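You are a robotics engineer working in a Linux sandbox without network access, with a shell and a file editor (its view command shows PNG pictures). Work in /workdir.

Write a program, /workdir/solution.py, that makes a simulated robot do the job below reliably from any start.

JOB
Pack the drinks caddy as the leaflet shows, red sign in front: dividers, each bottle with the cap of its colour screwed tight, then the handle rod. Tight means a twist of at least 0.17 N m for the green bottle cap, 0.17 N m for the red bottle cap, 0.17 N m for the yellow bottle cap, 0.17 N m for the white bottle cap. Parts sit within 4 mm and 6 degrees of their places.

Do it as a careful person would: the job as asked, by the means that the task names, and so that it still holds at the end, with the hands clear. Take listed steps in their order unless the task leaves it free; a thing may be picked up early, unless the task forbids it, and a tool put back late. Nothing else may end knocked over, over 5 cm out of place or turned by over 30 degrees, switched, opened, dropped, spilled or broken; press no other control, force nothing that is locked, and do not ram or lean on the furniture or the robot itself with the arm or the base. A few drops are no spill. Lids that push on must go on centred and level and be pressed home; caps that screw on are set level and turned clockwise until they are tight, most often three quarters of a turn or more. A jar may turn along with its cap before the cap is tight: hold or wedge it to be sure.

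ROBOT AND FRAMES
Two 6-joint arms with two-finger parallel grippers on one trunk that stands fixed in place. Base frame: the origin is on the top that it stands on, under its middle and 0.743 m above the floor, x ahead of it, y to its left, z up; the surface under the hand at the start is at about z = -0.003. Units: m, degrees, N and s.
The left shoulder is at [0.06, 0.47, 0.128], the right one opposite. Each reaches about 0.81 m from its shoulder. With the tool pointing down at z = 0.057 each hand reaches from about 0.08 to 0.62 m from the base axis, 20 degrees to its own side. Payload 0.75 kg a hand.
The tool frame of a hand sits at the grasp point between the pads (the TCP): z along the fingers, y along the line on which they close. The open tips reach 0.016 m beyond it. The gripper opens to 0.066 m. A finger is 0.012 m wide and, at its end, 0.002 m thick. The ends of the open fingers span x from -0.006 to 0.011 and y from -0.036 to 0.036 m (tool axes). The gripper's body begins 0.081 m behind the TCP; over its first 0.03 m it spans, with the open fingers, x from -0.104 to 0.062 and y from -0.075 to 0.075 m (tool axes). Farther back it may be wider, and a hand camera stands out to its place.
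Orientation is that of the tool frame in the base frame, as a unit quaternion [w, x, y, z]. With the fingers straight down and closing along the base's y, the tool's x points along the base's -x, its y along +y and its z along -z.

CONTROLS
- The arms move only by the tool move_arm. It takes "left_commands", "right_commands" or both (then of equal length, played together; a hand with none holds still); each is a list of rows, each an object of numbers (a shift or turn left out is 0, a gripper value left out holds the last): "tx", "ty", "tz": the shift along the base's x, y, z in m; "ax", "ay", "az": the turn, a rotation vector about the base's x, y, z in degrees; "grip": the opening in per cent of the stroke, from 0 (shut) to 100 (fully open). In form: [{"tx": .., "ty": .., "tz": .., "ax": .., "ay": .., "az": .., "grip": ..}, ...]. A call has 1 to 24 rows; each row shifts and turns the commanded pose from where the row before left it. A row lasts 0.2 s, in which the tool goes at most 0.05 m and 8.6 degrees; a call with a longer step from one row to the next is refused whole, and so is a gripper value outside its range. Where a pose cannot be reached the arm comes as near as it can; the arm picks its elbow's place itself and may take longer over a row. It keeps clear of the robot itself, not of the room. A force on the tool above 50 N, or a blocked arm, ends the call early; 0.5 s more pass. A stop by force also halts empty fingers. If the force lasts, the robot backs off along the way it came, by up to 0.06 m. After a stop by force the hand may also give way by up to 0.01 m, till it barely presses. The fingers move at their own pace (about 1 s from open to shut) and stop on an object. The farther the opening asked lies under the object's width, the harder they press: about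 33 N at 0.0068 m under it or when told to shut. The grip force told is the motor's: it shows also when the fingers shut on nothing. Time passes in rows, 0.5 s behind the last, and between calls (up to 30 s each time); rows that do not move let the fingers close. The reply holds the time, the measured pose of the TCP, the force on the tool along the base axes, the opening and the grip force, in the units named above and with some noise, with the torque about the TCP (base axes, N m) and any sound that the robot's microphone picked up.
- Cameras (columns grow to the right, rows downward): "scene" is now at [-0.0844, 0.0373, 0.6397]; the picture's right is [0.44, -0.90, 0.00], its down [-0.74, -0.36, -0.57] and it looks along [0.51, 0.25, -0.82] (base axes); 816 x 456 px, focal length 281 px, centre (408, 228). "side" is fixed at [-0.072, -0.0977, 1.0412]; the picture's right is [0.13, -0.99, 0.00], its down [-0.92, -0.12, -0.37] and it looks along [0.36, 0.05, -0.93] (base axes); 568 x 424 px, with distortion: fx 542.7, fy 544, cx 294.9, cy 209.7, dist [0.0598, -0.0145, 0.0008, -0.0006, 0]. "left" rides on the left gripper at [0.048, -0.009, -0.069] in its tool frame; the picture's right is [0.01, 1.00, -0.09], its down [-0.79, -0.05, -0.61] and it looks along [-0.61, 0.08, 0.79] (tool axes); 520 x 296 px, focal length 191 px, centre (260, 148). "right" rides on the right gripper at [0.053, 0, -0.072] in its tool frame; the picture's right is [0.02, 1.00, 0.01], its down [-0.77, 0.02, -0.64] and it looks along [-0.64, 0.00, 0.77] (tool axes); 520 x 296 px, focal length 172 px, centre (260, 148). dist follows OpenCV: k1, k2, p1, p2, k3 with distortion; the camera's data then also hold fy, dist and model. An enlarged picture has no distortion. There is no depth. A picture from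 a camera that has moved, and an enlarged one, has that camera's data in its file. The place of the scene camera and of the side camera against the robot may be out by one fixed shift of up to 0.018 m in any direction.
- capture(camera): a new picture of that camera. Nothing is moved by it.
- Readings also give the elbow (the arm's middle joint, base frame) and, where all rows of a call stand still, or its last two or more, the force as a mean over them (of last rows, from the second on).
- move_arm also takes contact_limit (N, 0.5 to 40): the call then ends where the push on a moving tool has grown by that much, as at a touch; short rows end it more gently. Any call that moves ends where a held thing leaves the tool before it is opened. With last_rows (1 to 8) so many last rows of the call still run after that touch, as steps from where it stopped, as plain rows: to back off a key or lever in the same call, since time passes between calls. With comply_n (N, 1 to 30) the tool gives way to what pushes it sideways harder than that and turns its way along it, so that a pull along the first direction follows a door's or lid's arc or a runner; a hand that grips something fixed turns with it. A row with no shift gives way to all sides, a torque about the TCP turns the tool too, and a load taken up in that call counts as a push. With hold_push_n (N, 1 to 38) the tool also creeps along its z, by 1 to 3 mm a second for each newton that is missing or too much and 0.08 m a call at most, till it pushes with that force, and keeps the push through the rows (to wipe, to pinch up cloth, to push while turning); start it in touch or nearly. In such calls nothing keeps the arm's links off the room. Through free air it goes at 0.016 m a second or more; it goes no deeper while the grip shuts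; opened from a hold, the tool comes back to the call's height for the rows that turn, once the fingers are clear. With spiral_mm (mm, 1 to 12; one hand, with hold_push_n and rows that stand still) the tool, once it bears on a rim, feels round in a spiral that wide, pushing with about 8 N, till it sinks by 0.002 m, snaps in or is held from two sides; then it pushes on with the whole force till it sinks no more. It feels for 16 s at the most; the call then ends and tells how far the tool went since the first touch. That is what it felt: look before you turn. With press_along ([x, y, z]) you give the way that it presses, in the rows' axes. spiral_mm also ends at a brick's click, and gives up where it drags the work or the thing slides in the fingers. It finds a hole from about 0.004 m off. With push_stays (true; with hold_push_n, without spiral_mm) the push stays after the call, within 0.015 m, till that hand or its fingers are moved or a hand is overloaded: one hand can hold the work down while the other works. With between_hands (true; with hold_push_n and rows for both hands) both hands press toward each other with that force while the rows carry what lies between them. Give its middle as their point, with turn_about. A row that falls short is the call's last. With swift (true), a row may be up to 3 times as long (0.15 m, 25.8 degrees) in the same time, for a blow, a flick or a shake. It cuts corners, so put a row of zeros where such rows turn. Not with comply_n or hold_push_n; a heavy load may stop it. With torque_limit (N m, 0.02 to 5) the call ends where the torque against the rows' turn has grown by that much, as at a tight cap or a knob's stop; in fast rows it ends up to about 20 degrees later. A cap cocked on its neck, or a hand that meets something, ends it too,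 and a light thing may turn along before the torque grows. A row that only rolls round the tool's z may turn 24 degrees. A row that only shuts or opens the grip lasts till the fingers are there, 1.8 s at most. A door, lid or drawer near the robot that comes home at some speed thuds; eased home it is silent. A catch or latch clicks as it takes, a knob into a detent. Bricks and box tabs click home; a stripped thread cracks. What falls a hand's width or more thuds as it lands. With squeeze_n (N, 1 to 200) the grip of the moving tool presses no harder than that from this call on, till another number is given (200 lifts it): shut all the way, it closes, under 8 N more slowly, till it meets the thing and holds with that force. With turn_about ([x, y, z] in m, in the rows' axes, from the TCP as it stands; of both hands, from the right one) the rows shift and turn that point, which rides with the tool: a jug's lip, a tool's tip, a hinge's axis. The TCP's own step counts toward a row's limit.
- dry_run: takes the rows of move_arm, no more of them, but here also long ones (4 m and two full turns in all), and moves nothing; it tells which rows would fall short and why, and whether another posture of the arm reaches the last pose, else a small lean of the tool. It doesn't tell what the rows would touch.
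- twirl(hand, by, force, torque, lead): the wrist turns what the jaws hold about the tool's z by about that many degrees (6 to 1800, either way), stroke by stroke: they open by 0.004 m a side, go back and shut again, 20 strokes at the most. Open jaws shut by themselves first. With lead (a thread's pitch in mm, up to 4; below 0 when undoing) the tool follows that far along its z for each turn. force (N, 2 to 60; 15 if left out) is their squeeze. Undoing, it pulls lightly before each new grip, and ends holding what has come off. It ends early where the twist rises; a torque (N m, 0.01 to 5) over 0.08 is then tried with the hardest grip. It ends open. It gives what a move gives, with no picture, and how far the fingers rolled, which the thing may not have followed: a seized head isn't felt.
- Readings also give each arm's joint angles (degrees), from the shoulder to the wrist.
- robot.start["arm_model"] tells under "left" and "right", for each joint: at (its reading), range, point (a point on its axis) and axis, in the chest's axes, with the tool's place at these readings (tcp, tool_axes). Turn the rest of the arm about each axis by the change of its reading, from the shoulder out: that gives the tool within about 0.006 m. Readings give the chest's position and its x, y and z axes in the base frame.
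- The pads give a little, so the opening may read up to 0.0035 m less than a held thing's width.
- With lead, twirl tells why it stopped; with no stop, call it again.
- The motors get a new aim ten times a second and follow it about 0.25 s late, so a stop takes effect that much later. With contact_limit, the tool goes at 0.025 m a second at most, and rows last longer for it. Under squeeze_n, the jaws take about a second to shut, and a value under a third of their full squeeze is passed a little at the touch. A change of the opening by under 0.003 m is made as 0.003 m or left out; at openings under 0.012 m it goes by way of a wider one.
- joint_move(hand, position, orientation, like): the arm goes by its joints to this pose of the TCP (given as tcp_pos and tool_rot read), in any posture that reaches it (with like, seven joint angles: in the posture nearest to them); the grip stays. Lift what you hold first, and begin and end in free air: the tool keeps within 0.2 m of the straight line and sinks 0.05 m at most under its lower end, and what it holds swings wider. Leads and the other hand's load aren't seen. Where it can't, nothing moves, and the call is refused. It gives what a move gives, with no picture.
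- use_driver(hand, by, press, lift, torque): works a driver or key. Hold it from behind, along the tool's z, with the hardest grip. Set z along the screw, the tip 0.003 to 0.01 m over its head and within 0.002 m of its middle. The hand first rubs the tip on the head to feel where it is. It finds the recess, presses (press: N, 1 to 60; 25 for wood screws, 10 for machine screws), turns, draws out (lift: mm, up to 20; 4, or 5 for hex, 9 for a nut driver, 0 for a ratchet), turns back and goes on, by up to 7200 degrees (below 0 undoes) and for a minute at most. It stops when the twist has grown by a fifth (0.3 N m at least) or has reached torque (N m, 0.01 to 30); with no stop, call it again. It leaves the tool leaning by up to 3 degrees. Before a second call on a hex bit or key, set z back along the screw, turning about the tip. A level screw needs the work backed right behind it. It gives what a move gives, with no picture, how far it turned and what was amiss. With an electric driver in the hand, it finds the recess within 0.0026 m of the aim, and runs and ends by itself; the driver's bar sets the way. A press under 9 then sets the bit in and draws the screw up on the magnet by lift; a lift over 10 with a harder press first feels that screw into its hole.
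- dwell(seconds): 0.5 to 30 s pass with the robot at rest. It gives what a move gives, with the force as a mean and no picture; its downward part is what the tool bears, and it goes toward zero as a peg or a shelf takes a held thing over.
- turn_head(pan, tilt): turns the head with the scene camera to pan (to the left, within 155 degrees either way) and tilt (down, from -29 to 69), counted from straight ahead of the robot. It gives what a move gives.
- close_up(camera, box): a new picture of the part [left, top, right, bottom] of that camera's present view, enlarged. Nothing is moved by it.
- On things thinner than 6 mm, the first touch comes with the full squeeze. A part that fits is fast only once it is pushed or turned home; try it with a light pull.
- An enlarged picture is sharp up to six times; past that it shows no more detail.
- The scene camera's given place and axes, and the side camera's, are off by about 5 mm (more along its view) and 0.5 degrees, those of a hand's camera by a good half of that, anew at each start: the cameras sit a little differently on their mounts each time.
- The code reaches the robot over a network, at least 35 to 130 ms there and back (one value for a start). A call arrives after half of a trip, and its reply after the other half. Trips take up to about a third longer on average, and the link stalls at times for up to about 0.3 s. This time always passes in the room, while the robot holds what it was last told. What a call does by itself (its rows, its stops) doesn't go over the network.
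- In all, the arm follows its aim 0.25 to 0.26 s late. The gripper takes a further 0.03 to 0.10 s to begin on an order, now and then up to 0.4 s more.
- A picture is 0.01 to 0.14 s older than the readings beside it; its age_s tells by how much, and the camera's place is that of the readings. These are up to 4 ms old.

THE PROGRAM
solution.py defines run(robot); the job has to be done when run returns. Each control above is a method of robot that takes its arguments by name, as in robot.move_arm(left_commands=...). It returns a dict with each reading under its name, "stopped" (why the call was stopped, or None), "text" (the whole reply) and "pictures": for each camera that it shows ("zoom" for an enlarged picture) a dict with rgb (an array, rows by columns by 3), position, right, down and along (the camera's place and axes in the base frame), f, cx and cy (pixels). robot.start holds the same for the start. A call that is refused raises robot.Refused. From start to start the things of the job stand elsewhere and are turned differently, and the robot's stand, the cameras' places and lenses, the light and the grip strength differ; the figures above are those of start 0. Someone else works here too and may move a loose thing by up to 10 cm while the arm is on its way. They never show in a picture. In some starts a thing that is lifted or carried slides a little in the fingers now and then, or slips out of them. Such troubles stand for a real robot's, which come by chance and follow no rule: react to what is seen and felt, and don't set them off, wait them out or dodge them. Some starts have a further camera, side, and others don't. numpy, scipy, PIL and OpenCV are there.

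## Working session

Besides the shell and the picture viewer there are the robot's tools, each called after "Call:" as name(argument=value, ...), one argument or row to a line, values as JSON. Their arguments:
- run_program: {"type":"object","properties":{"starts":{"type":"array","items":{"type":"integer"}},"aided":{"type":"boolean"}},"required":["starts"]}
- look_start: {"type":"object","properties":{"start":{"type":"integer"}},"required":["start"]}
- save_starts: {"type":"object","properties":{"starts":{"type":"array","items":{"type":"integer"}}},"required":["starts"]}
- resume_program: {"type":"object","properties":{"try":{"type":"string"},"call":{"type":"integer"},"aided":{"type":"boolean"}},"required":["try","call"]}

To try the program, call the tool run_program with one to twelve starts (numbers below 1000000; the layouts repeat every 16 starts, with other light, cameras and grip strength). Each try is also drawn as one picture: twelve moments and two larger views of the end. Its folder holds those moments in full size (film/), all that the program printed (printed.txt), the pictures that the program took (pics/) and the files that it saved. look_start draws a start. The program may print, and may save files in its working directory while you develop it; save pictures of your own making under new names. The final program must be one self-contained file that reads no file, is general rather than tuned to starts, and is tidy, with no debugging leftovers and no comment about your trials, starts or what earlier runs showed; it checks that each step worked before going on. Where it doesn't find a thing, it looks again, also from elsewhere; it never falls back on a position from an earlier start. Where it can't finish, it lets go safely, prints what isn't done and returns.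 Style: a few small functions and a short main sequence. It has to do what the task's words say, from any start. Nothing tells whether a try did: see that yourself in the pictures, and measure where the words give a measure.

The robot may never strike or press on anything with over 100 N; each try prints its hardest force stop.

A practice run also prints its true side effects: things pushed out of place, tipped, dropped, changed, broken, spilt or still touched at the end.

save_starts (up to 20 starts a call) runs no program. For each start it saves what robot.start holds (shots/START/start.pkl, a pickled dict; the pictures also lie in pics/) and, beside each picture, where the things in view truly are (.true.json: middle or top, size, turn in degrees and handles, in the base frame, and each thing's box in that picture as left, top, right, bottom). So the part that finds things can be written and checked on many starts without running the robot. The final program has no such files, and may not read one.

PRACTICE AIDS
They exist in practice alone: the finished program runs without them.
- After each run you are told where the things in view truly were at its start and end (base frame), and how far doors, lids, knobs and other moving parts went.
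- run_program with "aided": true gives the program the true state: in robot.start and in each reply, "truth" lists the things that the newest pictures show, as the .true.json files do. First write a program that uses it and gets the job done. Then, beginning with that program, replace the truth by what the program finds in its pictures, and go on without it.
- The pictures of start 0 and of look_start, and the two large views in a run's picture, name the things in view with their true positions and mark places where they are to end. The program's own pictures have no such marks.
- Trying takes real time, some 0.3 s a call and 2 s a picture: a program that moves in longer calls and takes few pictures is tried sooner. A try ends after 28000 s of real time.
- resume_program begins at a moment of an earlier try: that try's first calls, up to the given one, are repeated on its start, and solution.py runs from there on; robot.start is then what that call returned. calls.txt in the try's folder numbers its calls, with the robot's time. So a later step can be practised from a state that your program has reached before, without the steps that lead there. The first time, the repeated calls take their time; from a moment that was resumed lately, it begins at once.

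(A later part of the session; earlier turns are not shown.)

```bash
cd /workdir && cat src/c_vision.py src/d_arm.py
```

```text
# ---------------------------------------------------------------- fitting shapes to pictures

def camera_pose(picture):
    U, _, Vt = np.linalg.svd(np.c_[picture["right"], picture["down"], picture["along"]])
    return pose(picture["position"], U @ Vt)


class View(Placed):
    """A picture at the pose of its camera, and the hands that block its sight."""

    def __init__(self, picture, camera, hands=()):
        super().__init__(np.eye(4), camera)
        self.f, self.centre = picture["f"], np.array([picture["cx"], picture["cy"]]) - 0.5
        self.rgb = np.asarray(picture["rgb"], np.uint8)
        self.size = np.array(self.rgb.shape[1::-1])
        self.log = np.log(cv2.GaussianBlur(self.rgb.astype(np.float32), (0, 0), 0.7) + 25)
        self.hands, self.distances, self.maps, self.margin = hands, None, {}, 0.7

    def project(self, points):
        x = apply(inv(self.T), points)
        return self.centre + self.f * x[..., :2] / np.maximum(x[..., 2:], MM)

    def pixels(self, points, motions):
        """Columns and rows of the points after each of many motions (4 x 4)."""
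        x = np.float32((inv(self.T) @ motions)[:, :3]) @ np.float32(np.c_[points, np.ones(len(points))].T)
        return np.float32(self.f) * x[:, :2] / np.maximum(x[:, 2:], MM) + np.float32(self.centre)[:, None]

    def sample(self, maps, layers, points, motions):
        """For each motion, the mean over the points of what their layers of the maps hold."""
        u, v = np.int32(self.pixels(points, motions) + 0.5).swapaxes(0, 1)
        inside = (u >= 0) & (u < self.size[0]) & (v >= 0) & (v < self.size[1])
        return (maps[layers, v * inside, u * inside] * inside).sum(1) / max(len(points), 1)

    def contains(self, X):
        uv = self.project(X)
        return (apply(inv(self.T), X)[:, 2] > 0.02) & (uv > 3).all(1) & (uv < self.size - 4).all(1)

    def visible(self, X, bodies):
        """Indices of the points of the first body that are in the picture and not hidden."""
        eye, uv, index = self.T[:3, 3], self.project(X), np.flatnonzero(self.contains(X))
        for other in [*self.hands, *bodies]:
            box = self.project(other.bounds(5))
            if len(index) and (box.min(0) < uv[index].max(0)).all() and (box.max(0) > uv[index].min(0)).all():
                margin = -0.15 if other is bodies[0] else self.margin if other in bodies or self.rides(other.carrier) else 5
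                index = index[~other.shape.hides(other.local(eye), other.local(X[index]), margin)]
        return index

    def edges(self, body, others=()):
        """Indices of the body's edge samples that can be seen."""
        index = body.shape.outline(body.local(self.T[:3, 3]))
        return index[self.visible(body.world(body.shape.points[index]), list(dict.fromkeys([body, *others])))]

    def tints(self):
        """Log red/green and green/blue of each pixel, against the picture's grey."""
        return -np.diff(self.log - np.median(self.log[::4, ::4], axis=(0, 1)), axis=2)

    def tint(self, X, bodies):
        """The tint of the more colourful half of the points in sight."""
        u, v = np.int32(self.project(X[self.visible(X, bodies)]) + 0.5).T
        tints = self.tints()[v, u]
        strength = norm(tints, axis=1)
        return np.median(tints[strength >= np.median(strength)], axis=0) if len(u) else np.zeros(2)

    def trace(self, body, index):
        """Place, pixel, image direction and weight (by image length) of edge samples."""
        shape = body.shape
        X = body.world(shape.points[index])
        uv = self.project(X)
        way = (self.project(body.world(shape.points[index] + 0.01 * shape.tangents[index])) - uv) * 100
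        size = norm(way, axis=1) + 1e-9
        return X, uv, way / size[:, None], np.minimum(size * shape.lengths[index], 6) / 6

    def nearest_edges(self, uv, way, sigma):
        """The offset across each sample to the likeliest picture edge, and a weight from 0 to 1."""
        steps = span(int(2.5 * sigma + 3), 1)
        lines = uv[:, None] + steps[:, None] * (way[:, ::-1] * (-1, 1))[:, None]
        profile = np.mean([cv2.remap(self.log, (lines + a * way[:, None]).astype(np.float32), None,
                                     cv2.INTER_LINEAR, borderMode=cv2.BORDER_REPLICATE)
                           for a in (-1.5, 0, 1.5)], axis=0)
        slope = norm(profile[:, 2:] - profile[:, :-2], axis=2)
        a, b, c = slope[:, :-2], slope[:, 1:-1], slope[:, 2:]
        peak = (b > a) & (b >= c)
        offset = peak * (steps[2:-2] + 0.5 * (c - a) / np.maximum(2 * b - a - c, 1e-6))
        weight = peak * b ** 2 / (b ** 2 + 0.1 ** 2) * (0.5 + 0.5 * b / (slope.max(1, keepdims=True) + 1e-6))
        weight = weight * np.exp(-0.5 * (offset / sigma) ** 2)
        best = np.arange(len(uv)), weight.argmax(1)
        return offset[best], weight[best]

    def closeness(self, tolerance):
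        """For each of 8 edge directions, a map of how near such an edge is, less the local mean."""
        if self.distances is None:
            smooth = cv2.GaussianBlur(self.log, (0, 0), 0.8)
            gx, gy = (cv2.Sobel(smooth, cv2.CV_32F, *d) for d in ((1, 0), (0, 1)))
            strongest = (gx ** 2 + gy ** 2).argmax(2)[..., None]
            gx, gy = (np.take_along_axis(g, strongest, 2)[..., 0] for g in (gx, gy))
            edges = cv2.Canny(np.int16(gx * 500), np.int16(gy * 500), 45, 100, L2gradient=True) > 0
            angle = np.degrees(np.arctan2(gy, gx)) + 90
            self.distances = [cv2.distanceTransform(np.uint8(~edges | (abs(wrap(angle - 22.5 * k, 180)) > 20)),
                                                    cv2.DIST_L2, 3) for k in range(8)]
        if tolerance not in self.maps:
            maps = [np.exp(-0.5 * np.minimum(d / tolerance, 9) ** 2) for d in self.distances]
            self.maps[tolerance] = np.array([m - 0.7 * cv2.blur(m, (8 * tolerance + 1,) * 2) for m in maps])
        return self.maps[tolerance]


def fit(views, bodies, free, others=(), sigmas=(3, 2, 1.3, 1), scale_sd=0.0, moved=()):
    """Move the free things till the bodies' edges lie on those in the pictures.

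    free maps each thing to six standard deviations (mm, degrees) of its pose; moved tells by how many it has left that already.
    Returns the share of the visible edges that the pictures show, of each body with its riders and of "all".
    """
    things = list(free)
    sd = np.r_[np.ravel([free[t] for t in things]), scale_sd]
    moved = np.pad(moved, (0, len(sd) - len(moved)))
    for sigma in sigmas:
        seen = [(v, b, v.edges(b, [*bodies, *others])) for v in views for b in bodies]
        for _ in range(2):
            A, y, tally = np.eye(len(sd)), -moved, {b: np.zeros(2) for b in bodies}
            for view, body, index in (s for s in seen if len(s[2])):
                X, uv, way, length = view.trace(body, index)
                offset, weight = view.nearest_edges(uv, way, sigma)
                tally[body] += weight @ length, length.sum()
                across, T = way[:, ::-1] * (-1, 1), view.T
                g = np.c_[across * view.f, -((uv - view.centre) * across).sum(1)] @ T[:3, :3].T
                g /= ((X - T[:3, 3]) @ T[:3, 2])[:, None]
                J = np.zeros((len(X), len(sd)))
                J[:, -1] = (g * (X - body.T[:3, 3])).sum(1)
                for k, thing in enumerate(things):
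                    if body.rides(thing) != view.rides(thing):
                        F = thing.frame()
                        R = F[:3, :3] * (1 if body.rides(thing) else -1)
                        J[:, 6 * k:6 * k + 6] = np.c_[g @ R * MM, np.radians(np.cross(X - F[:3, 3], g)) @ R]
                J, weight = J * sd, weight * length / (2 * sigma ** 2)
                A, y = A + J.T @ (J * weight[:, None]), y + J.T @ (weight * offset)
            step = np.linalg.solve(A, y)
            moved += step
            for thing, change in zip(things, (sd * step)[:-1].reshape(-1, 1, 6)):
                thing.T = motions_of(thing, change)[0] @ thing.T
            for body in bodies:
                body.scale *= 1 + scale_sd * step[-1]
    sums = {key: sum(tally[b] for b in bodies if key == "all" or b.rides(key)) for key in [*bodies, "all"]}
    return {key: found / (total + 3) for key, (found, total) in sums.items()}


def resolve(views, body, others):
    """Of the poses in which a body looks much the same, take one that clearly has more edges seen and fewer missed."""
    def tally(T):
        body.T, found, total = T, 0, 1
        fit(views, [body], {body: [1, 1, 1, 0.1, 0.1, 5]}, others, (1.5,))
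        for view in views:
            _, uv, way, length = view.trace(body, view.edges(body, others))
            if len(uv):
                found, total = found + length @ view.nearest_edges(uv, way, 1)[1], total + length.sum()
        return found, total, body.T

    if body.aliases and not (body.shape is BOTTLE and body.lies()):
        start = body.T
        found, total, _ = tally(start)
        gains = [(min(f - found / total * t, f - found - 0.35 * (t - total)), T)
                 for f, t, T in (tally(start @ alias) for alias in body.aliases)]
        body.T = max([(1.2, start), *gains], key=lambda gain: gain[0])[1]


class Outline:
    """A sample of the edges that a view shows of some bodies, to try many small motions on."""

    def __init__(self, view, bodies, others=(), count=160):
        traces = [view.trace(b, view.edges(b, [*bodies, *others])) for b in bodies]
        X, _, way, length = (np.concatenate(column) for column in zip(*traces))
        direction = np.round(np.degrees(np.arctan2(way[:, 1], way[:, 0])) / 22.5).astype(int) % 8
        weight = length / np.sqrt(np.bincount(direction, length)[direction] + 3)
        pick = np.searchsorted(np.cumsum(weight), np.linspace(0.001, 0.999, count * (len(X) > 8)) * weight.sum())
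        self.view, self.points, self.direction = view, X[pick], direction[pick]

    def scores(self, motions, maps):
        return self.view.sample(maps, self.direction, self.points, motions)


def motions_of(thing, changes):
    """The motions (4 x 4) that shift a thing and turn it about its origin by rows of mm and degrees."""
    origin, axes = thing.frame()[:3, 3], thing.frame()[:3, :3]
    motions = np.tile(np.eye(4), (len(changes), 1, 1))
    motions[:, :3, :3] = Rotation.from_rotvec(changes[:, 3:] @ axes.T, degrees=True).as_matrix()
    motions[:, :3, 3] = origin - motions[:, :3, :3] @ origin + changes[:, :3] @ axes.T * MM
    return motions


def peaks(scores, places, apart, count):
    """Indices of the best scores whose places lie apart from each other."""
    scores, found = np.array(scores, float), []
    while len(found) < count and np.isfinite(scores).any():
        found.append(scores.argmax())
        scores[norm(places - places[found[-1]], axis=1) < apart] = -np.inf
    return found


def search(thing, sd, views, bodies, others=()):
    """Move one thing to where the pictures agree best, within a few standard deviations (mm, degrees). Returns how many."""
    outlines = [o for view in views for o in [Outline(view, bodies, others)] if o.points.size]
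    random, steps = np.random.default_rng(0), np.zeros((1, 6))

    def motions(steps):
        return inv(motions_of(thing, steps * sd)) if views[0].rides(thing) else motions_of(thing, steps * sd)

    spreads = [norm(o.view.pixels(o.points, motions(random.normal(size=(50, 6)))).std(0), axis=0).mean() for o in outlines]
    for width, count, keep in ((1.3, 5000, 8), (0.4, 500, 5), (0.15, 500, 1)) if outlines else ():
        steps = (steps[:, None] + width * random.normal(size=(count, 6))).reshape(-1, 6)
        scores = np.mean([o.scores(motions(steps), o.view.closeness(int(np.clip(spread * width ** 0.6 / 7, 2, 12))))
                          for o, spread in zip(outlines, spreads)], axis=0)
        places = np.hstack([o.view.pixels(o.points[::20], motions(steps)).reshape(len(steps), -1) for o in outlines])
        steps = steps[peaks(scores - 0.002 * (steps ** 2).sum(1), places, 0.8 * norm(spreads), keep)]
    thing.T = motions_of(thing, steps * sd)[0] @ thing.T
    return steps[0]


def match(thing, sd, views, bodies, others, widths=(0, 1, 1.7, 3)):
    """Fit one thing, searching ever more widely till the pictures show most of the bodies' edges. Returns that share.

    A fit counts less the farther it lies from the expected pose.
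    """
    start, frame, results = thing.T, thing.frame(), []
    for width in widths:
        thing.T = start
        moved = search(thing, width * np.array(sd), views, bodies, others) if width else ()
        share = fit(views, bodies, {thing: max(width, 1) * np.array(sd)}, others, moved=moved)["all"]
        change = inv(frame) @ thing.T @ inv(start) @ frame
        surprise = norm(np.r_[change[:3, 3] / MM, rotvec(change)] / np.maximum(sd, 0.1))
        results.append((share - min(0.002 * surprise ** 2, 0.1), share, thing.T))
        if results[-1][0] > 0.58:
            break
    _, share, thing.T = max(results, key=lambda result: result[0])
    return share


# ---------------------------------------------------------------- the robot

DOWN = np.diag([-1.0, 1.0, -1.0])
STILL = (0, 0, 0)
STROKE = 66.0
PINCH = np.array([3.5, 0, 9]) * MM
UPPER_ARM, FOREARM, HAND = 0.306, 0.3, 0.2
HAND_CORNERS = np.vstack([grid((-33, 24), (-75, 0, 75), (-81,)), (62, 0, -65), (-108, 0, -111)]) * MM
BASE_REACH = (0.1, 0.08, 0.03)


class Arm(Placed):
    """One arm. Its pose is the true one: the reading plus the error that the cameras last showed."""

    def __init__(self, rig, name):
        self.rig, self.name, self.side, self.carrier = rig, name, 1 if name == "left" else -1, None
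        self.shoulder = np.add(rig.state["arm_model"][name]["point"][1], rig.state["chest position"])
        self.error, self.seen, self.drag, self.failures = np.zeros((2, 3)), None, [1.5] * 3, []
        self.load, self.origin, self.bracing = None, None, False
        self.update()
        self.camera = Placed(inv(self.read) @ camera_pose(rig.state["pictures"][name]), self)

    def reading(self, name):
        return np.array(self.rig.state[f"{self.name}_{name}"])

    def update(self):
        position, quaternion, width = map(self.reading, ("tcp_pos", "tool_rot", "grip_width"))
        self.read = pose(position, Rotation.from_quat(np.roll(quaternion, -1)).as_matrix())
        self.seat, self.opening = nudged(self.read, *self.error), width / MM

    @Placed.T.setter
    def T(self, T):
        self.seat, self.error = T, np.array(gap(self.read, T))

    def hinge(self, rider):
        return self.T @ pose(PINCH)

    def hand(self):
        return Body(self.name, hand_shape(round(self.opening)), carrier=self)

    def wide_open(self):
        return self.opening > STROKE - 3

    def doubt(self):
        """Standard deviations of its pose (mm, degrees): they grow with the way since the last look."""
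        if self.seen is None:
            return np.array([8, 8, 8, 3, 3, 4.5])
        shift, turn = gap(self.seen, self.read)
        way = 20 * norm(shift) + 0.04 * norm(turn)
        return np.array([1, 1, 1, 0.33, 0.33, 0.33]) * (min(1 + way, 4) if way > 0.04 or not self.wide_open() else 0.1)

    def pivot(self):
        """The frame that is steered: at the tip of the load, or else the tool's."""
        return pose(apply(inv(self.T), self.load.world(self.load.shape.tip))) if self.load else np.eye(4)

    def expected(self, T):
        """The reading at a true pose. The present error counts less the farther off that is."""
        return nudged(T, *-self.error * max(0, 1 - norm(T[:3, 3] - self.T[:3, 3]) / 0.3))

    def joints(self, T):
        """Stretch (0 to 1), then forearm roll, wrist pitch and wrist roll in degrees, for a tool pose."""
        T = self.expected(T)
        wrist = T[:3, 3] - HAND * T[:3, 2] - self.shoulder
        reach = norm(wrist)
        across = unit([-wrist[1], wrist[0], 0])
        bend = np.arccos(np.clip((FOREARM ** 2 + reach ** 2 - UPPER_ARM ** 2) / (2 * FOREARM * reach), -1, 1))
        forearm, z = rot(np.degrees(bend) * across) @ unit(wrist), T[:3, 2]
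        bent = z * np.copysign(1, self.reading("joint angles")[5])
        x = np.cross(unit(np.cross(forearm, bent)), z)
        angles = (np.arctan2(bent @ across, bent @ np.cross(across, forearm)), np.arccos(forearm @ z),
                  np.arctan2(np.cross(x, T[:3, 0]) @ z, x @ T[:3, 0]))
        return reach / (UPPER_ARM + FOREARM), *np.degrees(angles)

    def slack(self, T):
        """How far a pose is inside the arm's range: below 0 out of reach, 1 or more at ease."""
        stretch, twist, pitch, roll = self.joints(T)
        T = self.expected(T)
        x, y, _ = along(T, -HAND)[:3, 3]
        from_base = (apply(T, HAND_CORNERS) - self.shoulder) * (1, -self.side, 1) - BASE_REACH
        return min((0.985 - stretch) / 0.06, (stretch - 0.25) / 0.1, (100 - abs(twist)) / 40,
                   (120 - pitch) / 10, (pitch - 15) / 20, (168 - abs(roll)) / 20,
                   (np.hypot(x, max(y * self.side, 0)) - 0.065) / 0.045, from_base.max(1).min() / 0.025)

    def line(self, start, goal, step):
        """Poses along a straight line. They turn about the vertical, the way round that the wrist allows."""
        roll = self.joints(goal)[3] - self.joints(start)[3] if norm(gap(start, goal)[1]) > 20 else 0
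        start, goal = start @ self.pivot(), goal @ self.pivot()
        *_, z, w = Rotation.from_matrix((goal @ inv(start))[:3, :3]).as_quat()
        yaw = wrap(2 * np.degrees(np.arctan2(z, w)) + roll) - roll
        shift, tilt = gap(start, nudged(goal, turn=(0, 0, -yaw)))
        n = int(max(norm(shift) / step, (norm(tilt) + abs(yaw)) / 8)) + 1
        return [nudged(nudged(start, t * shift, t * tilt), turn=(0, 0, t * yaw)) @ inv(self.pivot())
                for t in np.arange(n + 1) / n]

    def send(self, rows):
        """Play rows of (shift, turn) or (shift, turn, opening in mm)."""
        rows = [dict(zip(("tx", "ty", "tz", "ax", "ay", "az", "grip"),
                         map(float, [*row[0], *row[1], *(min(100, 100 * g / STROKE) for g in row[2:])])))
                for row in rows]
        for k in range(0, len(rows), 24):
            self.rig.call("move_arm", **{f"{self.name}_commands": rows[k:k + 24]})

    def move(self, goal, step=0.03):
        poses = [nudged(T, *-self.error) for T in self.line(self.T, goal, step)]
        self.send([gap(a, b) for a, b in zip(poses, poses[1:])])

    def reach(self, goal, step=0.03):
        """Move, and make up for it if the soft joints fall well short."""
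        self.move(goal, step)
        if norm(self.miss(goal)[0]) > 8:
            self.move(goal, 0.01)

    def swing(self, goal, pitch):
        """Go by the joints, to the posture whose wrist is bent by about that much."""
        T = nudged(goal, *-self.error)
        self.rig.call("joint_move", hand=self.name, position=T[:3, 3].tolist(),
                      orientation=np.roll(Rotation.from_matrix(T[:3, :3]).as_quat(), 1).tolist(),
                      like=[*self.reading("joint angles")[:4].tolist(), 0, pitch, 0])
        self.seen = None

    def miss(self, goal):
        """The shift in mm and the turn that the pivot still has to make to a goal."""
        shift, turn = gap(self.T @ self.pivot(), goal @ self.pivot())
        return shift / MM, turn

    def shift(self, shift, turn):
        """Shift the pivot by so many mm, and turn the tool about it."""
        self.move(nudged(self.T @ self.pivot(), shift * MM, capped(turn, 12)) @ inv(self.pivot()), 0.005)

    def settle(self, goal, within):
        """Creep to within so many mm and degrees of a pose. The joints stick and slip, so that widens with each step."""
        farthest = norm(self.miss(goal)[0]) + 4
        for n in range(16):
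            shift, turn = self.miss(goal)
            if max(norm(shift * (1, 1, 0.6)), norm(turn)) < within + 0.08 * n or norm(shift) > farthest:
                break
            self.shift(capped(0.6 * shift, 3), 0.6 * turn)

    def feed(self, goal, way=(0, 0, -1), step=4.0, limit=4.0):
        """Go to a goal along a way in short steps that mend the sideways error. False if something blocks it."""
        if self.slack(goal) < -0.08 * (1 + self.rig.retries):
            raise Trouble(f"the {self.name} arm does not reach that far")
        way, aheads = np.array(way), []
        while len(aheads) < 7 or aheads[-7] - aheads[-1] > 1.5:
            shift, turn = self.miss(goal)
            ahead = shift @ way
            aheads.append(ahead)
            if ahead < 1 and norm(turn) < 3:
                break
            self.shift(capped(0.8 * (shift - ahead * way), 6) + min(step, ahead + 1.5) * (ahead >= 1) * way, 0.8 * turn)
            push = -self.reading("ft_force") @ way
            if push > max(np.median(self.drag[-15:]), 1) + limit:
                return False
            if way[2] < -0.5 and ahead - self.miss(goal)[0] @ way > step / 2:
                self.drag.append(push)
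        return aheads[-1] < 1

    def roll(self, angle):
        """Turn the wrist clockwise. Returns the twist against that, in N m."""
        rows, z = int(abs(angle) / 21) + 1, self.read[:3, 2]
        self.send([(STILL, angle / rows * z)] * rows)
        return -z @ self.reading("moment")

    def grip(self, opening):
        self.send([(STILL, STILL, opening)])


class Rig:
    """The robot: its last readings, its two arms and its cameras."""

    def __init__(self, robot):
        self.robot, self.state = robot, dict(robot.start)
        self.left, self.right = self.arms = [Arm(self, name) for name in ("left", "right")]
        self.head = Placed(camera_pose(self.state["pictures"]["scene"]))
        self.parts = {name: Body(name, shape) for kind, shape in KINDS.items() for name in TINTS if name.endswith(kind)}
        self.caddy, self.rod, self.clarity, self.table = self.parts["caddy"], self.parts["rod"], 0.62, 0.0
        self.behind, self.retries = False, 0

    def known(self):
        return [part for part in self.parts.values() if part.known]

    def packed(self):
        return [part for part in self.known() if part.rides(self.caddy)]

    def call(self, control, **arguments):
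        reply = getattr(self.robot, control)(**arguments)
        self.state.update({key: value for key, value in reply.items() if key != "pictures"})
        for arm in self.arms:
            arm.update()
        if reply["stopped"]:
            raise Trouble(reply["stopped"])
        return reply

    def aim_head(self, pan, tilt):
        self.call("turn_head", pan=pan, tilt=tilt)
        self.head.T = camera_pose(self.call("capture", camera="scene")["pictures"]["scene"])

    def view(self, points, arm=None):
        """A picture from an arm's camera or from the head, enlarged to the given points."""
        name, camera = (arm.name, arm.camera) if arm else ("scene", self.head)
        whole = View(self.state["pictures"][name], camera)
        uv = np.clip(whole.project(points), 0, whole.size)
        half = np.clip(max(np.ptp(uv, axis=0) / whole.size) / 2, 1 / 12, 1 / 2) * whole.size
        middle = np.clip((uv.min(0) + uv.max(0)) / 2, half, whole.size - half)
        box = [int(v) for v in (*(middle - half), *(middle + half))]
        picture = self.call("close_up", camera=name, box=box)["pictures"]["zoom"]
        return View(picture, camera, [a.hand() for a in self.arms])

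    def calibrate(self, arm):
        """Find where the hand camera truly sits, from the open fingertips in its picture."""
        tips = Body("fingertips", fingertip_shape(arm.opening), carrier=arm)
        view = self.view(tips.bounds(8), arm)
        view.hands, sd = [], [4, 4, 4, 0.05, 0.05, 0.05]
        search(arm.camera, sd, [view], [tips])
        return fit([view], [tips], {arm.camera: sd})[tips]
```

```bash
cd /workdir && cat src/e_finding.py src/f_planning.py
```

```text
# ---------------------------------------------------------------- finding the parts

ZONE = ((0.04, 0.6), (-0.27, 0.45))
IN_SIGHT = np.array([(0.1, -0.2, 0), (0.1, 0.42, 0), (0.56, -0.22, 0.15), (0.52, 0.42, 0.05)])
TINTS = {"caddy": (0.14, 0.23), "long divider": (0.13, 0.21), "short divider": (0.24, 0.27), "rod": (0.11, 0.27),
         "green cap": (-0.48, 0.43), "red cap": (0.83, 0), "yellow cap": (0.13, 0.88), "white cap": (0, -0.04),
         "green bottle": (-0.06, 0.52), "red bottle": (0.9, -0.27), "yellow bottle": (0.25, 0.9),
         "white bottle": (0.01, -0.02)}
KINDS = {"caddy": CADDY, "bottle": BOTTLE, "cap": CAP, "long divider": LONG, "short divider": SHORT, "rod": ROD}
YAW_STEP = {BOTTLE: 15, CAP: 180}
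REST_HEIGHT = {CADDY: 0, BOTTLE: 5 * MM, ROD: 25 * MM}


def freedom(body, slide, sink, turn):
    """Standard deviations of the pose of a body at rest."""
    tilt = min(turn, 3) if body.lies() else 0.1
    return [slide, slide, sink, tilt, tilt, turn * (body.shape is not CAP)]


def tint_error(tints, name):
    """How far tints are from a part's own, which may look paler or deeper."""
    own = np.array(TINTS[name])
    return norm(tints - np.clip(tints @ own / (own @ own), 0.7, 1.6)[..., None] * own, axis=-1)


def coloured_points(shape):
    """Where a shape shows its colour: a bottle does on its shoulder."""
    return shape.skin[abs(shape.skin[:, 2] - 94) < 8] if shape is BOTTLE else shape.skin


def colour_error(view, body, others, name):
    return tint_error(view.tint(body.world(coloured_points(body.shape)), [body, *others]), name)


def wrong_colour(rig, view, part):
    """Whether another part of the same shape is seen in its place."""
    errors = {other: colour_error(view, part, rig.known(), other.name) for other in rig.parts.values() if other.shape is part.shape}
    return errors[part] > min(errors.values()) + 0.15


def postures(part, fallen):
    """The poses in which a part may rest on the origin."""
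    poses = [pose(R=rot(0, 0, yaw)) for yaw in range(0, 180, YAW_STEP.get(part.shape, 5))]
    if fallen and part.shape is BOTTLE:
        poses += [pose(R=rot(0, 0, yaw)) @ part.at((0, 55, height), rot(90, 0, 0) @ rot(0, 0, roll))
                  for yaw in range(0, 360, 9) for height, roll in ((19, 0), (24, 90))]
    return np.array(poses)


def proposals(view, part, poses, height, others, count):
    """Bodies in those poses, anywhere in the zone, where the picture has the part's edges and colour."""
    shape, scale, tile, rows = part.shape, part.scale, 0.14, []
    colour = np.exp(-0.5 * (tint_error(view.tints(), part.name) / (0.06 + 0.08 * norm(TINTS[part.name]))) ** 2)
    skin = np.random.default_rng(0).choice(coloured_points(shape), 40)
    offsets = grid(*[np.arange(-tile / 2, tile / 2, 5 * MM)] * 2, (0, ))
    motions = motions_of(Placed(np.eye(4)), np.c_[offsets / MM, 0 * offsets])
    for middle in grid(*(np.arange(low + tile / 2, high + tile / 3, tile) for low, high in ZONE), (height,)):
        for n, T in enumerate(poses):
            trial = Body("", shape, pose(middle) @ T, scale)
            coloured = view.sample(colour[None], 0, trial.world(skin), motions)
            near = np.flatnonzero(coloured > 0.15)
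            if len(near):
                scores = Outline(view, [trial], count=100).scores(motions[near], view.closeness(3))
                scores = scores * view.contains(trial.bounds()).mean() + 0.3 * np.minimum(coloured[near], 0.6)
                rows += [(scores[k], *(middle + offsets[near[k]]), n) for k in peaks(scores, offsets[near], 0.025, 5)]
    rows, found = np.reshape(rows, (-1, 5)), []
    looks = np.array([[*np.outer(T[:3, 0], T[:3, 0]).flat, *T[:3, 2]] for T in poses])
    for place in rows[peaks(rows[:, 0], rows[:, 1:4], 0.02, 8 * count), 1:4]:
        here = rows[norm(rows[:, 1:4] - place, axis=1) < 0.012]
        best = here[peaks(here[:, 0], looks[np.int32(here[:, 4])], 0.64, 4 if shape is BOTTLE else 1)]
        found.append([Body("", shape, pose(row[1:4]) @ poses[int(row[4])], scale) for row in best])
    found = [bodies for bodies in found if in_sight(view, bodies[0], others) > 0.5 and not overlaps(bodies[0], others, 6)]
    return sum(found[:count], [])


def overlaps(body, others, depth=2.3):
    """Whether it lies within another body. Thin parts stand well apart."""
    points = body.world(np.vstack([body.shape.skin, body.shape.corners.mean(0)]))
    return any(other.shape.distance(other.local(points)) < (3 if {body.shape, other.shape} == {LONG, SHORT} else -depth)
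               for other in others)


def in_sight(view, body, others):
    return len(view.edges(body, others)) / max(len(view.edges(body)), 1)


def merit(view, body, others):
    """How much a body at its pose looks like the part that it is named for."""
    share = fit([view], [body], {body: freedom(body, 2, 1, 2)}, others, (1.5, 1))[body]
    return share * min(1, 0.5 + in_sight(view, body, others)) - colour_error(view, body, others, body.name)


def locate(rig, view, wanted, least):
    """Search a picture for parts of one shape, and tell them by colour. The first one found gives the scale."""
    shape, first = wanted[0].shape, not rig.known()
    others = [other for other in rig.known() if not any(other.rides(part) for part in wanted)]
    height = rig.table + REST_HEIGHT.get(shape, 8 * MM)
    trials = [Body(part.name, shape, body.T, part.scale * size) for part in wanted
              for body in proposals(view, part, postures(part, rig.retries), height, others, 4 - first + rig.retries)
              for size in ((0.94, 1, 1.06) if first else (1,))]
    for body in trials * (2 if shape is CADDY else 1):
        search(body, freedom(body, 3, 2, 5), [view], [body], others)
        fit([view], [body], {body: freedom(body, 3, 2, 4)}, others, scale_sd=0.03 * first)
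    for _ in wanted:
        merits = {body: merit(view, body, others) for body in trials if not overlaps(body, others)}
        best = max(merits, key=merits.get, default=None)
        if not best or merits[best] < least:
            return False
        part = rig.parts[best.name]
        part.carrier, part.T, part.scale, part.known = None, best.T, best.scale, True
        others, trials = [*others, part], [body for body in trials if body.name != best.name]
    return True


def face_sign(view, caddy):
    """Turn the caddy's frame so that its -y wall is the one with the red sign."""
    if caddy.local(view.T[:3, 3])[1] > 0:
        caddy.T = nudged(caddy.T, turn=(0, 0, 180))
    red_green, green_blue = view.tint(caddy.world(grid(span(36, 6), (-57.3,), range(15, 42, 4))), [caddy])
    if red_green - green_blue < 0.08:
        caddy.T = nudged(caddy.T, turn=(0, 0, 180))


def find_missing(rig, view, least):
    for shape in KINDS.values():
        missing = [part for part in rig.parts.values() if part.shape is shape and not part.known]
        if missing and (shape is CADDY or rig.caddy.known):
            for part in missing:
                part.scale = rig.caddy.scale
            locate(rig, view, missing, least)
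            if shape is CADDY and rig.caddy.known:
                face_sign(view, rig.caddy)


def find_caddy(rig):
    """Find the caddy and what it holds, also if it was moved: by the head camera, or by a hand's that has stood still."""
    def sighting(arm, margin, widths):
        caddy.T = start
        view = rig.view(caddy.bounds(margin), arm)
        return match(caddy, freedom(caddy, 5, 0.2, 2.5), [view], rig.packed(), rig.known(), widths) - 0.08 * bool(arm), caddy.T

    caddy, start, still = rig.caddy, rig.caddy.T, [arm for arm in rig.arms if arm.doubt()[0] < 1]
    for arm in rig.arms:
        arm.seen = np.eye(4)
    for margin, widths in ((30, (1, 2)), (130, (4, 8, 10))):
        share, caddy.T = max((sighting(arm, margin, widths) for arm in (None, *still)), key=lambda s: s[0])
        if share > 0.45:
            return
    caddy.T, view = start, rig.view(IN_SIGHT)
    if not locate(rig, view, [caddy], 0.33):
        raise Trouble("the caddy cannot be found")
    face_sign(view, caddy)


def recheck(rig, shape):
    """See by the head camera whether any loose part of a shape has been moved."""
    loose = [part for part in rig.known() if part.shape is shape and not part.carrier]
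    view = loose and rig.view(IN_SIGHT)
    for part in loose:
        twin, others = Body(part.name, shape, part.T, part.scale), [other for other in rig.known() if other is not part]
        search(twin, freedom(twin, 3, 2, 5), [view], [twin], others)
        if in_sight(view, twin, others) > 0.3 and merit(view, twin, others) < 0.3:
            locate(rig, view, [part], 0.5)


# ---------------------------------------------------------------- planning

CRASH = 1000


def clearances(rig, T, opening, load=None, ignore=None):
    """The room in mm between each part and a hand at T with its load."""
    tool = Placed(T)
    moving = [Body("", hand_shape(round(opening)), carrier=tool)]
    moving += [Body("", load.shape, load.seat, load.scale, tool)] if load else []
    return np.array([min(body.distance(part) for body in moving) for part in rig.known()
                     if not part.rides(ignore) and not part.rides(load)] + [ROOMY])


def leg_cost(rig, arm, start, goal, bound=CRASH):
    """The length of a straight move, plus penalties for passing near things or the ends of the arm's range."""
    cost, widest = norm(gap(start, goal)[0]), -np.inf
    for T in arm.line(start, goal, 0.01):
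        room = clearances(rig, T, arm.opening, arm.load)
        low = (apply(T, arm.pivot()[:3, 3])[2] - rig.table) / MM - 5
        cost += 0.75 * (np.maximum(1 - np.r_[room, low] / ROOMY, 0) ** 3).sum() + CRASH * (room < np.minimum(widest - 4, 3)).any()
        cost += 10 * max(0.2 - arm.slack(T), 0) + 1.5 * max(T[0, 3] - 0.45, 0)
        widest = np.maximum(widest, room)
        if cost > bound:
            break
    return cost


def detours(rig, arm, T):
    """Ways (cost, poses) from a pose into the open: up or aside, and from there on toward the arm's own side."""
    sides = ((0, 0), (-0.06, 0), (0.06, 0), (-0.11, 0), (0.11, 0), (0, 0.1 * arm.side))
    ends = [nudged(T, (*side, up)) for up in (0, 0.04, 0.09, 0.14) for side in sides]
    ways = sorted(((leg_cost(rig, arm, T, end), [end]) for end in ends), key=lambda way: way[0])
    return ways + [(cost + leg_cost(rig, arm, end, far), [end, far]) for cost, (end,) in ways[:8]
                   for far in [nudged(end, (0, 0.18 * arm.side, 0))]]


def travel(rig, arm, goal):
    """Go to a pose by the cheapest way: straight, or by a detour at either end."""
    best, stops = leg_cost(rig, arm, arm.T, goal), []
    if best > norm(gap(arm.T, goal)[0]) + 0.1:
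        ways = [(a + b + norm(gap(A[-1], B[-1])[0]), a + b, A, B)
                for (a, A), (b, B) in product(detours(rig, arm, arm.T), detours(rig, arm, goal))]
        for least, ends, A, B in sorted(ways, key=lambda way: way[0]):
            cost = ends + leg_cost(rig, arm, A[-1], B[-1], min(best, CRASH) - ends) if least < 0.9 * best else best
            if cost < best:
                best, stops = cost, A + B[::-1]
    if best > CRASH:
        raise Trouble(f"there is no free way for the {arm.name} hand")
    for T in (*stops, goal):
        if norm(np.r_[arm.miss(T)]) > 12 or T is goal:
            arm.reach(T, 0.02 if arm.load else 0.03)


def grasp(part, point, azimuth, tilt):
    """The pose of the tool, in the part's frame, that pinches one of its points."""
    return part.at(point, rot(0, 0, azimuth) @ rot(0, tilt, 0) @ DOWN) @ pose(-PINCH)


def ease(rig, arm, T, opening, part):
    """How comfortable a hand pose is: below 0 it is out of reach or collides, 1 is all that can be asked.

    Each grip that has failed there halves it.
    """
    over_table = (apply(T, HAND_CORNERS)[:, 2].min() - rig.table - 0.024) / 0.03
    slack = min(arm.slack(T), arm.slack(raised(T, 0.08)) + 0.1, arm.slack(along(T, -0.06)) + 0.1, over_table)
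    failures = sum(norm(shift) < 0.01 and norm(turn) < 35 for shift, turn in (gap(F, T) for F in arm.failures))
    return slack if slack < 0 else min(2 * slack, 1, clearances(rig, T, opening, ignore=part).min() / 15) / 2 ** failures


def choose(rig, arms, part, grasps, goals, opening):
    """The best (merit, arm, grasp, goal) to take a part from where it is to one of the goals.

    The first arm is taken if it does well enough.
    """
    options = []
    for arm in arms:
        if any(option[0] > 0.3 for option in options):
            break
        rated = {}
        for hold, bonus in grasps:
            T = part.T @ hold
            here = ease(rig, arm, T, opening, part) + 0.2
            bonus -= 0.0005 * norm(gap(arm.T, T)[1]) + 0.1 * norm(gap(arm.T, T)[0])
            for goal in goals if here > 0 else ():
                key = tuple((goal.T @ hold).round(3).flat)
                there = rated[key] = rated.get(key) or ease(rig, arm, goal.T @ hold, opening - 6, part)
                options.append((min(here, there) + 0.1 * (here + there) + bonus, arm, hold, goal))
    return max(options, key=lambda option: option[0], default=(-1, None, None, None))
```

```bash
cd /workdir && cat src/g_handling.py
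```

```text
# ---------------------------------------------------------------- handling

CADDY_SPOT = pose((0.185, -0.04, 0), rot(0, 0, -90))
SEATED = [2, 2, 1.2, 0.3, 0.3, 3]
SLIDING, ROCKING = [2, 2, 0, 0, 0, 1.2], [2, 2, 0.7, 0.6, 0.6, 1.2]


def play(load):
    """Standard deviations of a load's pose in the fingers. A divider lies flat on the pads; a bottle in its cell stays upright."""
    if load.shape not in (LONG, SHORT):
        return [1, 0.5, 1, 0.2, 0.2, 1] if load.height else [1.5, 0.5, 1.5, 1.5, 3, 1]
    turn = np.degrees(np.cross(load.seat[:3, 1], (0, np.sign(load.seat[1, 1]), 0)))
    load.seat = pose(PINCH, rot(turn)) @ pose(-PINCH) @ load.seat
    return [1.5, 0.3, 1.5, 0.3, 3, 0.3]


def look(rig, arm, target, margin=25, witness=False):
    """Correct the poses of an arm, its load and a target by its camera, and by the other arm's as a witness.

    A witness that has stood still also tells how the caddy has moved. Returns the share of each part's edges seen.
    """
    arms = [other for other in rig.arms if witness and other is not arm and other.wide_open()] + [arm]
    points = np.vstack([part.bounds(margin) for part in rig.known() if target.rides(part) or part is arm.load])
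    views, known = [rig.view(points, a) for a in arms], rig.known()
    scene, held = ([part for part in known if part.rides(arm) == flag] for flag in (False, True))
    if target.rides(rig.caddy) and target in scene and margin < 50:
        scene = [part for part in scene if part.rides(rig.caddy)]
    free = {a: a.doubt() for a in arms}
    for a, view in zip(arms, views):
        if free[a][0] < 1 and witness and rig.caddy in scene:
            free[rig.caddy] = ROCKING if rig.rod.carrier else SLIDING
            match(rig.caddy, free[rig.caddy], [view], scene, known, (0, 2, 5, 12))
        else:
            free[a] = np.maximum(free[a], 0.35)
            match(a, free[a], [view], scene, known, (0, 2, 4) if free[a][0] < 2 else (1, 1.5, 2.2))
        a.seen = a.read
    if held:
        free[arm.load] = play(arm.load)
        match(arm.load, free[arm.load], views, held, known, (0, 1, 2, 4))
        resolve(views, arm.load, known)
    if target in scene and target is not rig.caddy:
        free[target] = freedom(target, 3, 2, 20 if target.shape is BOTTLE and not target.lies() else 3)
        if target.carrier and target.height:
            free[target] = SEATED
            target.stand(target.height)
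        match(target, free[target], views, [part for part in scene if part.rides(target)], known, (1, 2))
        resolve(views, target, known)
    shares = fit(views, scene + held, free, known, (2, 1.3, 1))
    return {**shares, target: 0} if not target.carrier and wrong_colour(rig, views[-1], target) else shares


def behold(rig, arm, part, margin, witness=False):
    """Look at a part. If the pictures do not show what is expected, nothing is learnt from them."""
    before = {thing: thing.T for thing in [*rig.arms, *rig.known()]}
    shares = look(rig, arm, part, margin, witness)
    overall = max(shares["all"], (shares["all"] + shares[part]) / 2)
    if min(overall / 0.85, shares[part] / 0.65, shares[arm.load or part] / 0.5) < rig.clarity * 0.97 ** rig.retries:
        for thing, T in before.items():
            thing.T = T
        part.known = bool(arm.load) or any(other.carrier for other in rig.known() if other.rides(part))
        raise Trouble(f"the {part.name} is not as expected")


def lookout(rig, arm):
    """A pose at the side from which an arm's camera watches the caddy. The posts hide its back row from the front."""
    at = np.array([0.32 if rig.behind else 0.05, 0.285 * arm.side, 0.23])
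    x, y, _ = (rig.caddy.T if rig.caddy.known else CADDY_SPOT)[:3, 3] - at
    return pose(at, rot(0, 0, np.degrees(np.arctan2(y, x))) @ rot(0, -15, 0) @ DOWN)


def park(rig, arm):
    """Take an arm to its lookout, and open its fingers wide if they are empty."""
    if arm.bracing:
        return
    if norm(gap(arm.T, lookout(rig, arm))[0]) > 0.04:
        travel(rig, arm, lookout(rig, arm))
    if not arm.wide_open() and not arm.load:
        arm.grip(STROKE)


def gauge(rig):
    """The head cannot tell size from distance: scale the parts about it till the fingertips look their true size.

    Then shift it and them to where the arms' readings put them.
    """
    eye, ratios = rig.head.T[:3, 3], []
    for arm in rig.arms:
        rig.clarity = min(rig.clarity, look(rig, arm, rig.caddy, 120)[rig.caddy] + 0.02)
        tips = Body("fingertips", fingertip_shape(STROKE), arm.T)
        view = rig.view(tips.bounds(15))
        view.hands = []
        share = match(tips, [4, 4, 4, 0.2, 0.2, 0.2], [view], [tips], (), (1, 2))
        if share > 0.35:
            ratios.append(norm(tips.T[:3, 3] - eye) / norm(arm.T[:3, 3] - eye))
    ratio = np.clip(np.mean(ratios or 1), 0.96, 1.04)
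    for thing in [*rig.arms, *rig.known()]:
        thing.T = nudged(thing.T, (ratio - 1) * (thing.T[:3, 3] - eye))
    for part in rig.known():
        part.scale *= ratio
    drift = np.mean([arm.error[0] for arm in rig.arms], axis=0)
    for thing in [rig.head, *rig.arms, *rig.known()]:
        thing.T = nudged(thing.T, -drift)
    rig.table = rig.caddy.T[2, 3]


def survey(rig, needed):
    """Find the parts whose places are not known: by the head camera, and then by each hand's from above."""
    for least in (0.5, 0.38):
        if len(rig.known()) < len(rig.parts):
            for arm in rig.arms:
                park(rig, arm)
            find_missing(rig, rig.view(IN_SIGHT), least)
        for arm, x, y, yaw in ((rig.right, 0.36, -0.19, 55), (rig.left, 0.28, 0.3, -85)):
            if not all(part.known for part in needed) and rig.caddy.known and not arm.load:
                travel(rig, arm, pose((x, y, 0.26), rot(0, 0, yaw) @ DOWN))
                look(rig, arm, rig.caddy, 400)
                view = rig.view(grid((0.12, 0.55), (y + 0.05, y - 0.25 * arm.side), (0, 0.12)), arm)
                find_missing(rig, view, least - 0.05)
                park(rig, arm)
        if all(part.known for part in needed):
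            return
    raise Trouble("cannot find: " + ", ".join(part.name for part in needed if not part.known))


def reach_round(rig, arms, part, grasps, goals, opening):
    """Bring open fingers round a part, so that it can go to one of the goals. Returns arm, grasp and goal."""
    for back, margin in [(0.07, 80)] + 3 * [(0.03, 35)]:
        merit, arm, hold, goal = choose(rig, arms, part, grasps, goals, opening - 4)
        if merit < 0:
            raise Trouble(f"there is no way to take the {part.name}")
        arms = [arm]
        park(rig, rig.left if arm is rig.right else rig.right)
        if abs(arm.opening - opening) > 3:
            arm.grip(opening)
        travel(rig, arm, along(part.T @ hold, -back))
        behold(rig, arm, part, margin, witness=bool(part.carrier))
        if norm(np.r_[arm.miss(along(part.T @ hold, -0.03))]) < 13:
            break
    if arm.feed(part.T @ hold, (part.T @ hold)[:3, 2], 6, 11):
        arm.settle(part.T @ hold, 1.7)
    if norm(arm.miss(part.T @ hold)[0]) > 6:
        arm.failures.append(part.T @ hold)
        raise Trouble(f"the fingers do not get round the {part.name}")
    return arm, hold, goal


def clasp(arm, part, widths):
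    """Shut the fingers, and check that they stop at one of the part's widths."""
    arm.grip(0)
    if not any(max(width - 4, 1) < arm.opening < width + 2.5 for width in np.ravel(widths) * part.scale):
        arm.failures.append(arm.T)
        raise Trouble(f"the fingers missed the {part.name}")


def pick(rig, arms, part, grasps, goals, widths, spare=18):
    """Take hold of a part, unless it is held. Returns the arm and the goal that suits its grasp."""
    if part.carrier in rig.arms:
        arm = part.carrier
        return arm, max(goals, key=lambda goal: min(ease(rig, arm, holding(arm, goal), arm.opening, part), 0.3)
                        - 0.001 * norm(gap(part.T, goal.T)[1]))
    arm, hold, goal = reach_round(rig, arms, part, grasps, goals, min(np.max(widths) * part.scale + spare, STROKE))
    clasp(arm, part, widths)
    arm.load, arm.origin = part, Placed(part.seat, part.carrier)
    part.ride(arm)
    part.seat[1, 3] -= apply(part.seat @ hold, PINCH)[1]
    return arm, goal


def lift(rig, arm):
    """Raise the load clear of what it stood on or in."""
    inside = arm.load.distance(rig.caddy) < 10
    height = rig.table + (0.11 if inside else 0.05) - arm.load.bounds()[:, 2].min()
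    if height > 0:
        arm.reach(raised(arm.T, height), 0.012)


def release(arm, carrier=None, wider=10):
    """Let go of the load and draw the fingers back."""
    if arm.load:
        arm.load.ride(carrier)
    arm.load = None
    arm.grip(arm.opening + wider)
    arm.reach(along(arm.T, -0.045), 0.012)


def holding(arm, place, short=0):
    """The tool pose that holds the load at a place, or so many mm short of it."""
    return place.T @ pose(-short * MM * arm.load.shape.way) @ inv(arm.load.seat)


def set_down(rig, arm, place):
    travel(rig, arm, raised(holding(arm, place), 0.025))
    arm.feed(raised(holding(arm, place), -0.02))
    release(arm, place.carrier)


def bring(rig, arm, place, short):
    """Carry the load to so many mm short of a place. Where that is narrow, it goes in by eye from the roomiest side."""
    def room(aside):
        T = nudged(holding(arm, place, short), aside)
        return min(*clearances(rig, T, arm.opening, arm.load), 26, 100 * arm.slack(T))

    distances = np.arange(10) * 0.01
    way = min(prism(circle(1, 16), 2, 0, 0.6), key=lambda way: sum(1 / max(room(d * way), 0.5) for d in distances))
    far = max(distances, key=lambda d: room(d * way) - 40 * d)
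    travel(rig, arm, nudged(holding(arm, place, short), far * way))
    for distance in np.linspace(far, 0, int(np.ceil(far / 0.035)) + 1)[1:]:
        behold(rig, arm, rig.caddy, 10, witness=True)
        arm.feed(nudged(holding(arm, place, short), distance * way), -unit(way), 8, 15)


def shortfall(arm, place):
    """How far the load still has to go along its way to a place (mm), and that way."""
    way = place.T[:3, :3] @ arm.load.shape.way
    return arm.miss(holding(arm, place))[0] @ way, way


def advance(rig, arm, place, *stages):
    """Feed the load by eye to each of some distances short of a place (mm). False if something blocks it."""
    target = next((part for part in reversed(rig.known()) if place.rides(part)), rig.caddy)
    for short in stages:
        distance, way = shortfall(arm, place)
        if distance > short + 2 or short == stages[-1]:
            behold(rig, arm, target, 10, witness=True)
            if arm.opening < 1:
                raise Trouble(f"the {arm.load.name} has slipped out")
            if not arm.feed(holding(arm, place, short), way, limit=4 if way[2] < -0.5 else 14):
                return False
    return True


def goes_in(rig, arm, place, *stages):
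    """Advance, and see whether the load has got there or has pushed the caddy along."""
    free = advance(rig, arm, place, *stages)
    behold(rig, arm, rig.caddy, 10, witness=True)
    return free and shortfall(arm, place)[0] < stages[-1] + 4


def withdraw(arm, place, short):
    arm.feed(holding(arm, place, short), -shortfall(arm, place)[1], 8, 20)


def enter(rig, arm, mouth, asides=(0, 0, 0, 0)):
    """Feed the load through a mouth. Where it meets the rim, draw it back and try again a little aside (mm)."""
    for aside in asides:
        if goes_in(rig, arm, Placed(pose((0, aside * MM, 0)), mouth), 15, 5, -9):
            return
        withdraw(arm, mouth, 20)
    raise Trouble(f"the {arm.load.name} does not go in")


def seat(rig, arm, place, wider, leeways=(5, 5, 8)):
    """Feed the load the rest of the way to its place, and let go. Returns how far it had to drop.

    Where it binds, draw it back a little and try again.
    """
    part = arm.load
    for leeway in leeways:
        arm.feed(holding(arm, place, 0.5), step=6, limit=6)
        behold(rig, arm, place.carrier, 10, witness=True)
        distance, _ = shortfall(arm, place)
        if distance < leeway:
            release(arm, place.carrier, wider)
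            part.aliases = ()
            part.stand(place.seat[2, 3])
            return distance
        withdraw(arm, place, distance + 4)
    raise Trouble(f"the {part.name} is stuck")


def align(rig, arm, place):
    """Hold the load at a place, as exactly as the cameras can tell."""
    for _ in range(4):
        arm.settle(holding(arm, place), 0.6)
        behold(rig, arm, rig.caddy, 10, witness=True)
        if norm(arm.miss(holding(arm, place))[0][:2]) < 1.4:
            break


def offset(rig, arm, part, place):
    """How far a part is seen to be from a place: sideways and upward in mm, and turned in degrees."""
    behold(rig, arm, part, 30, witness=True)
    shift = gap(place.T, part.T)[0] / MM
    return np.array([norm(shift[:2]), shift[2], abs(wrap(heading(part.T) - heading(place.T), 180))])
```

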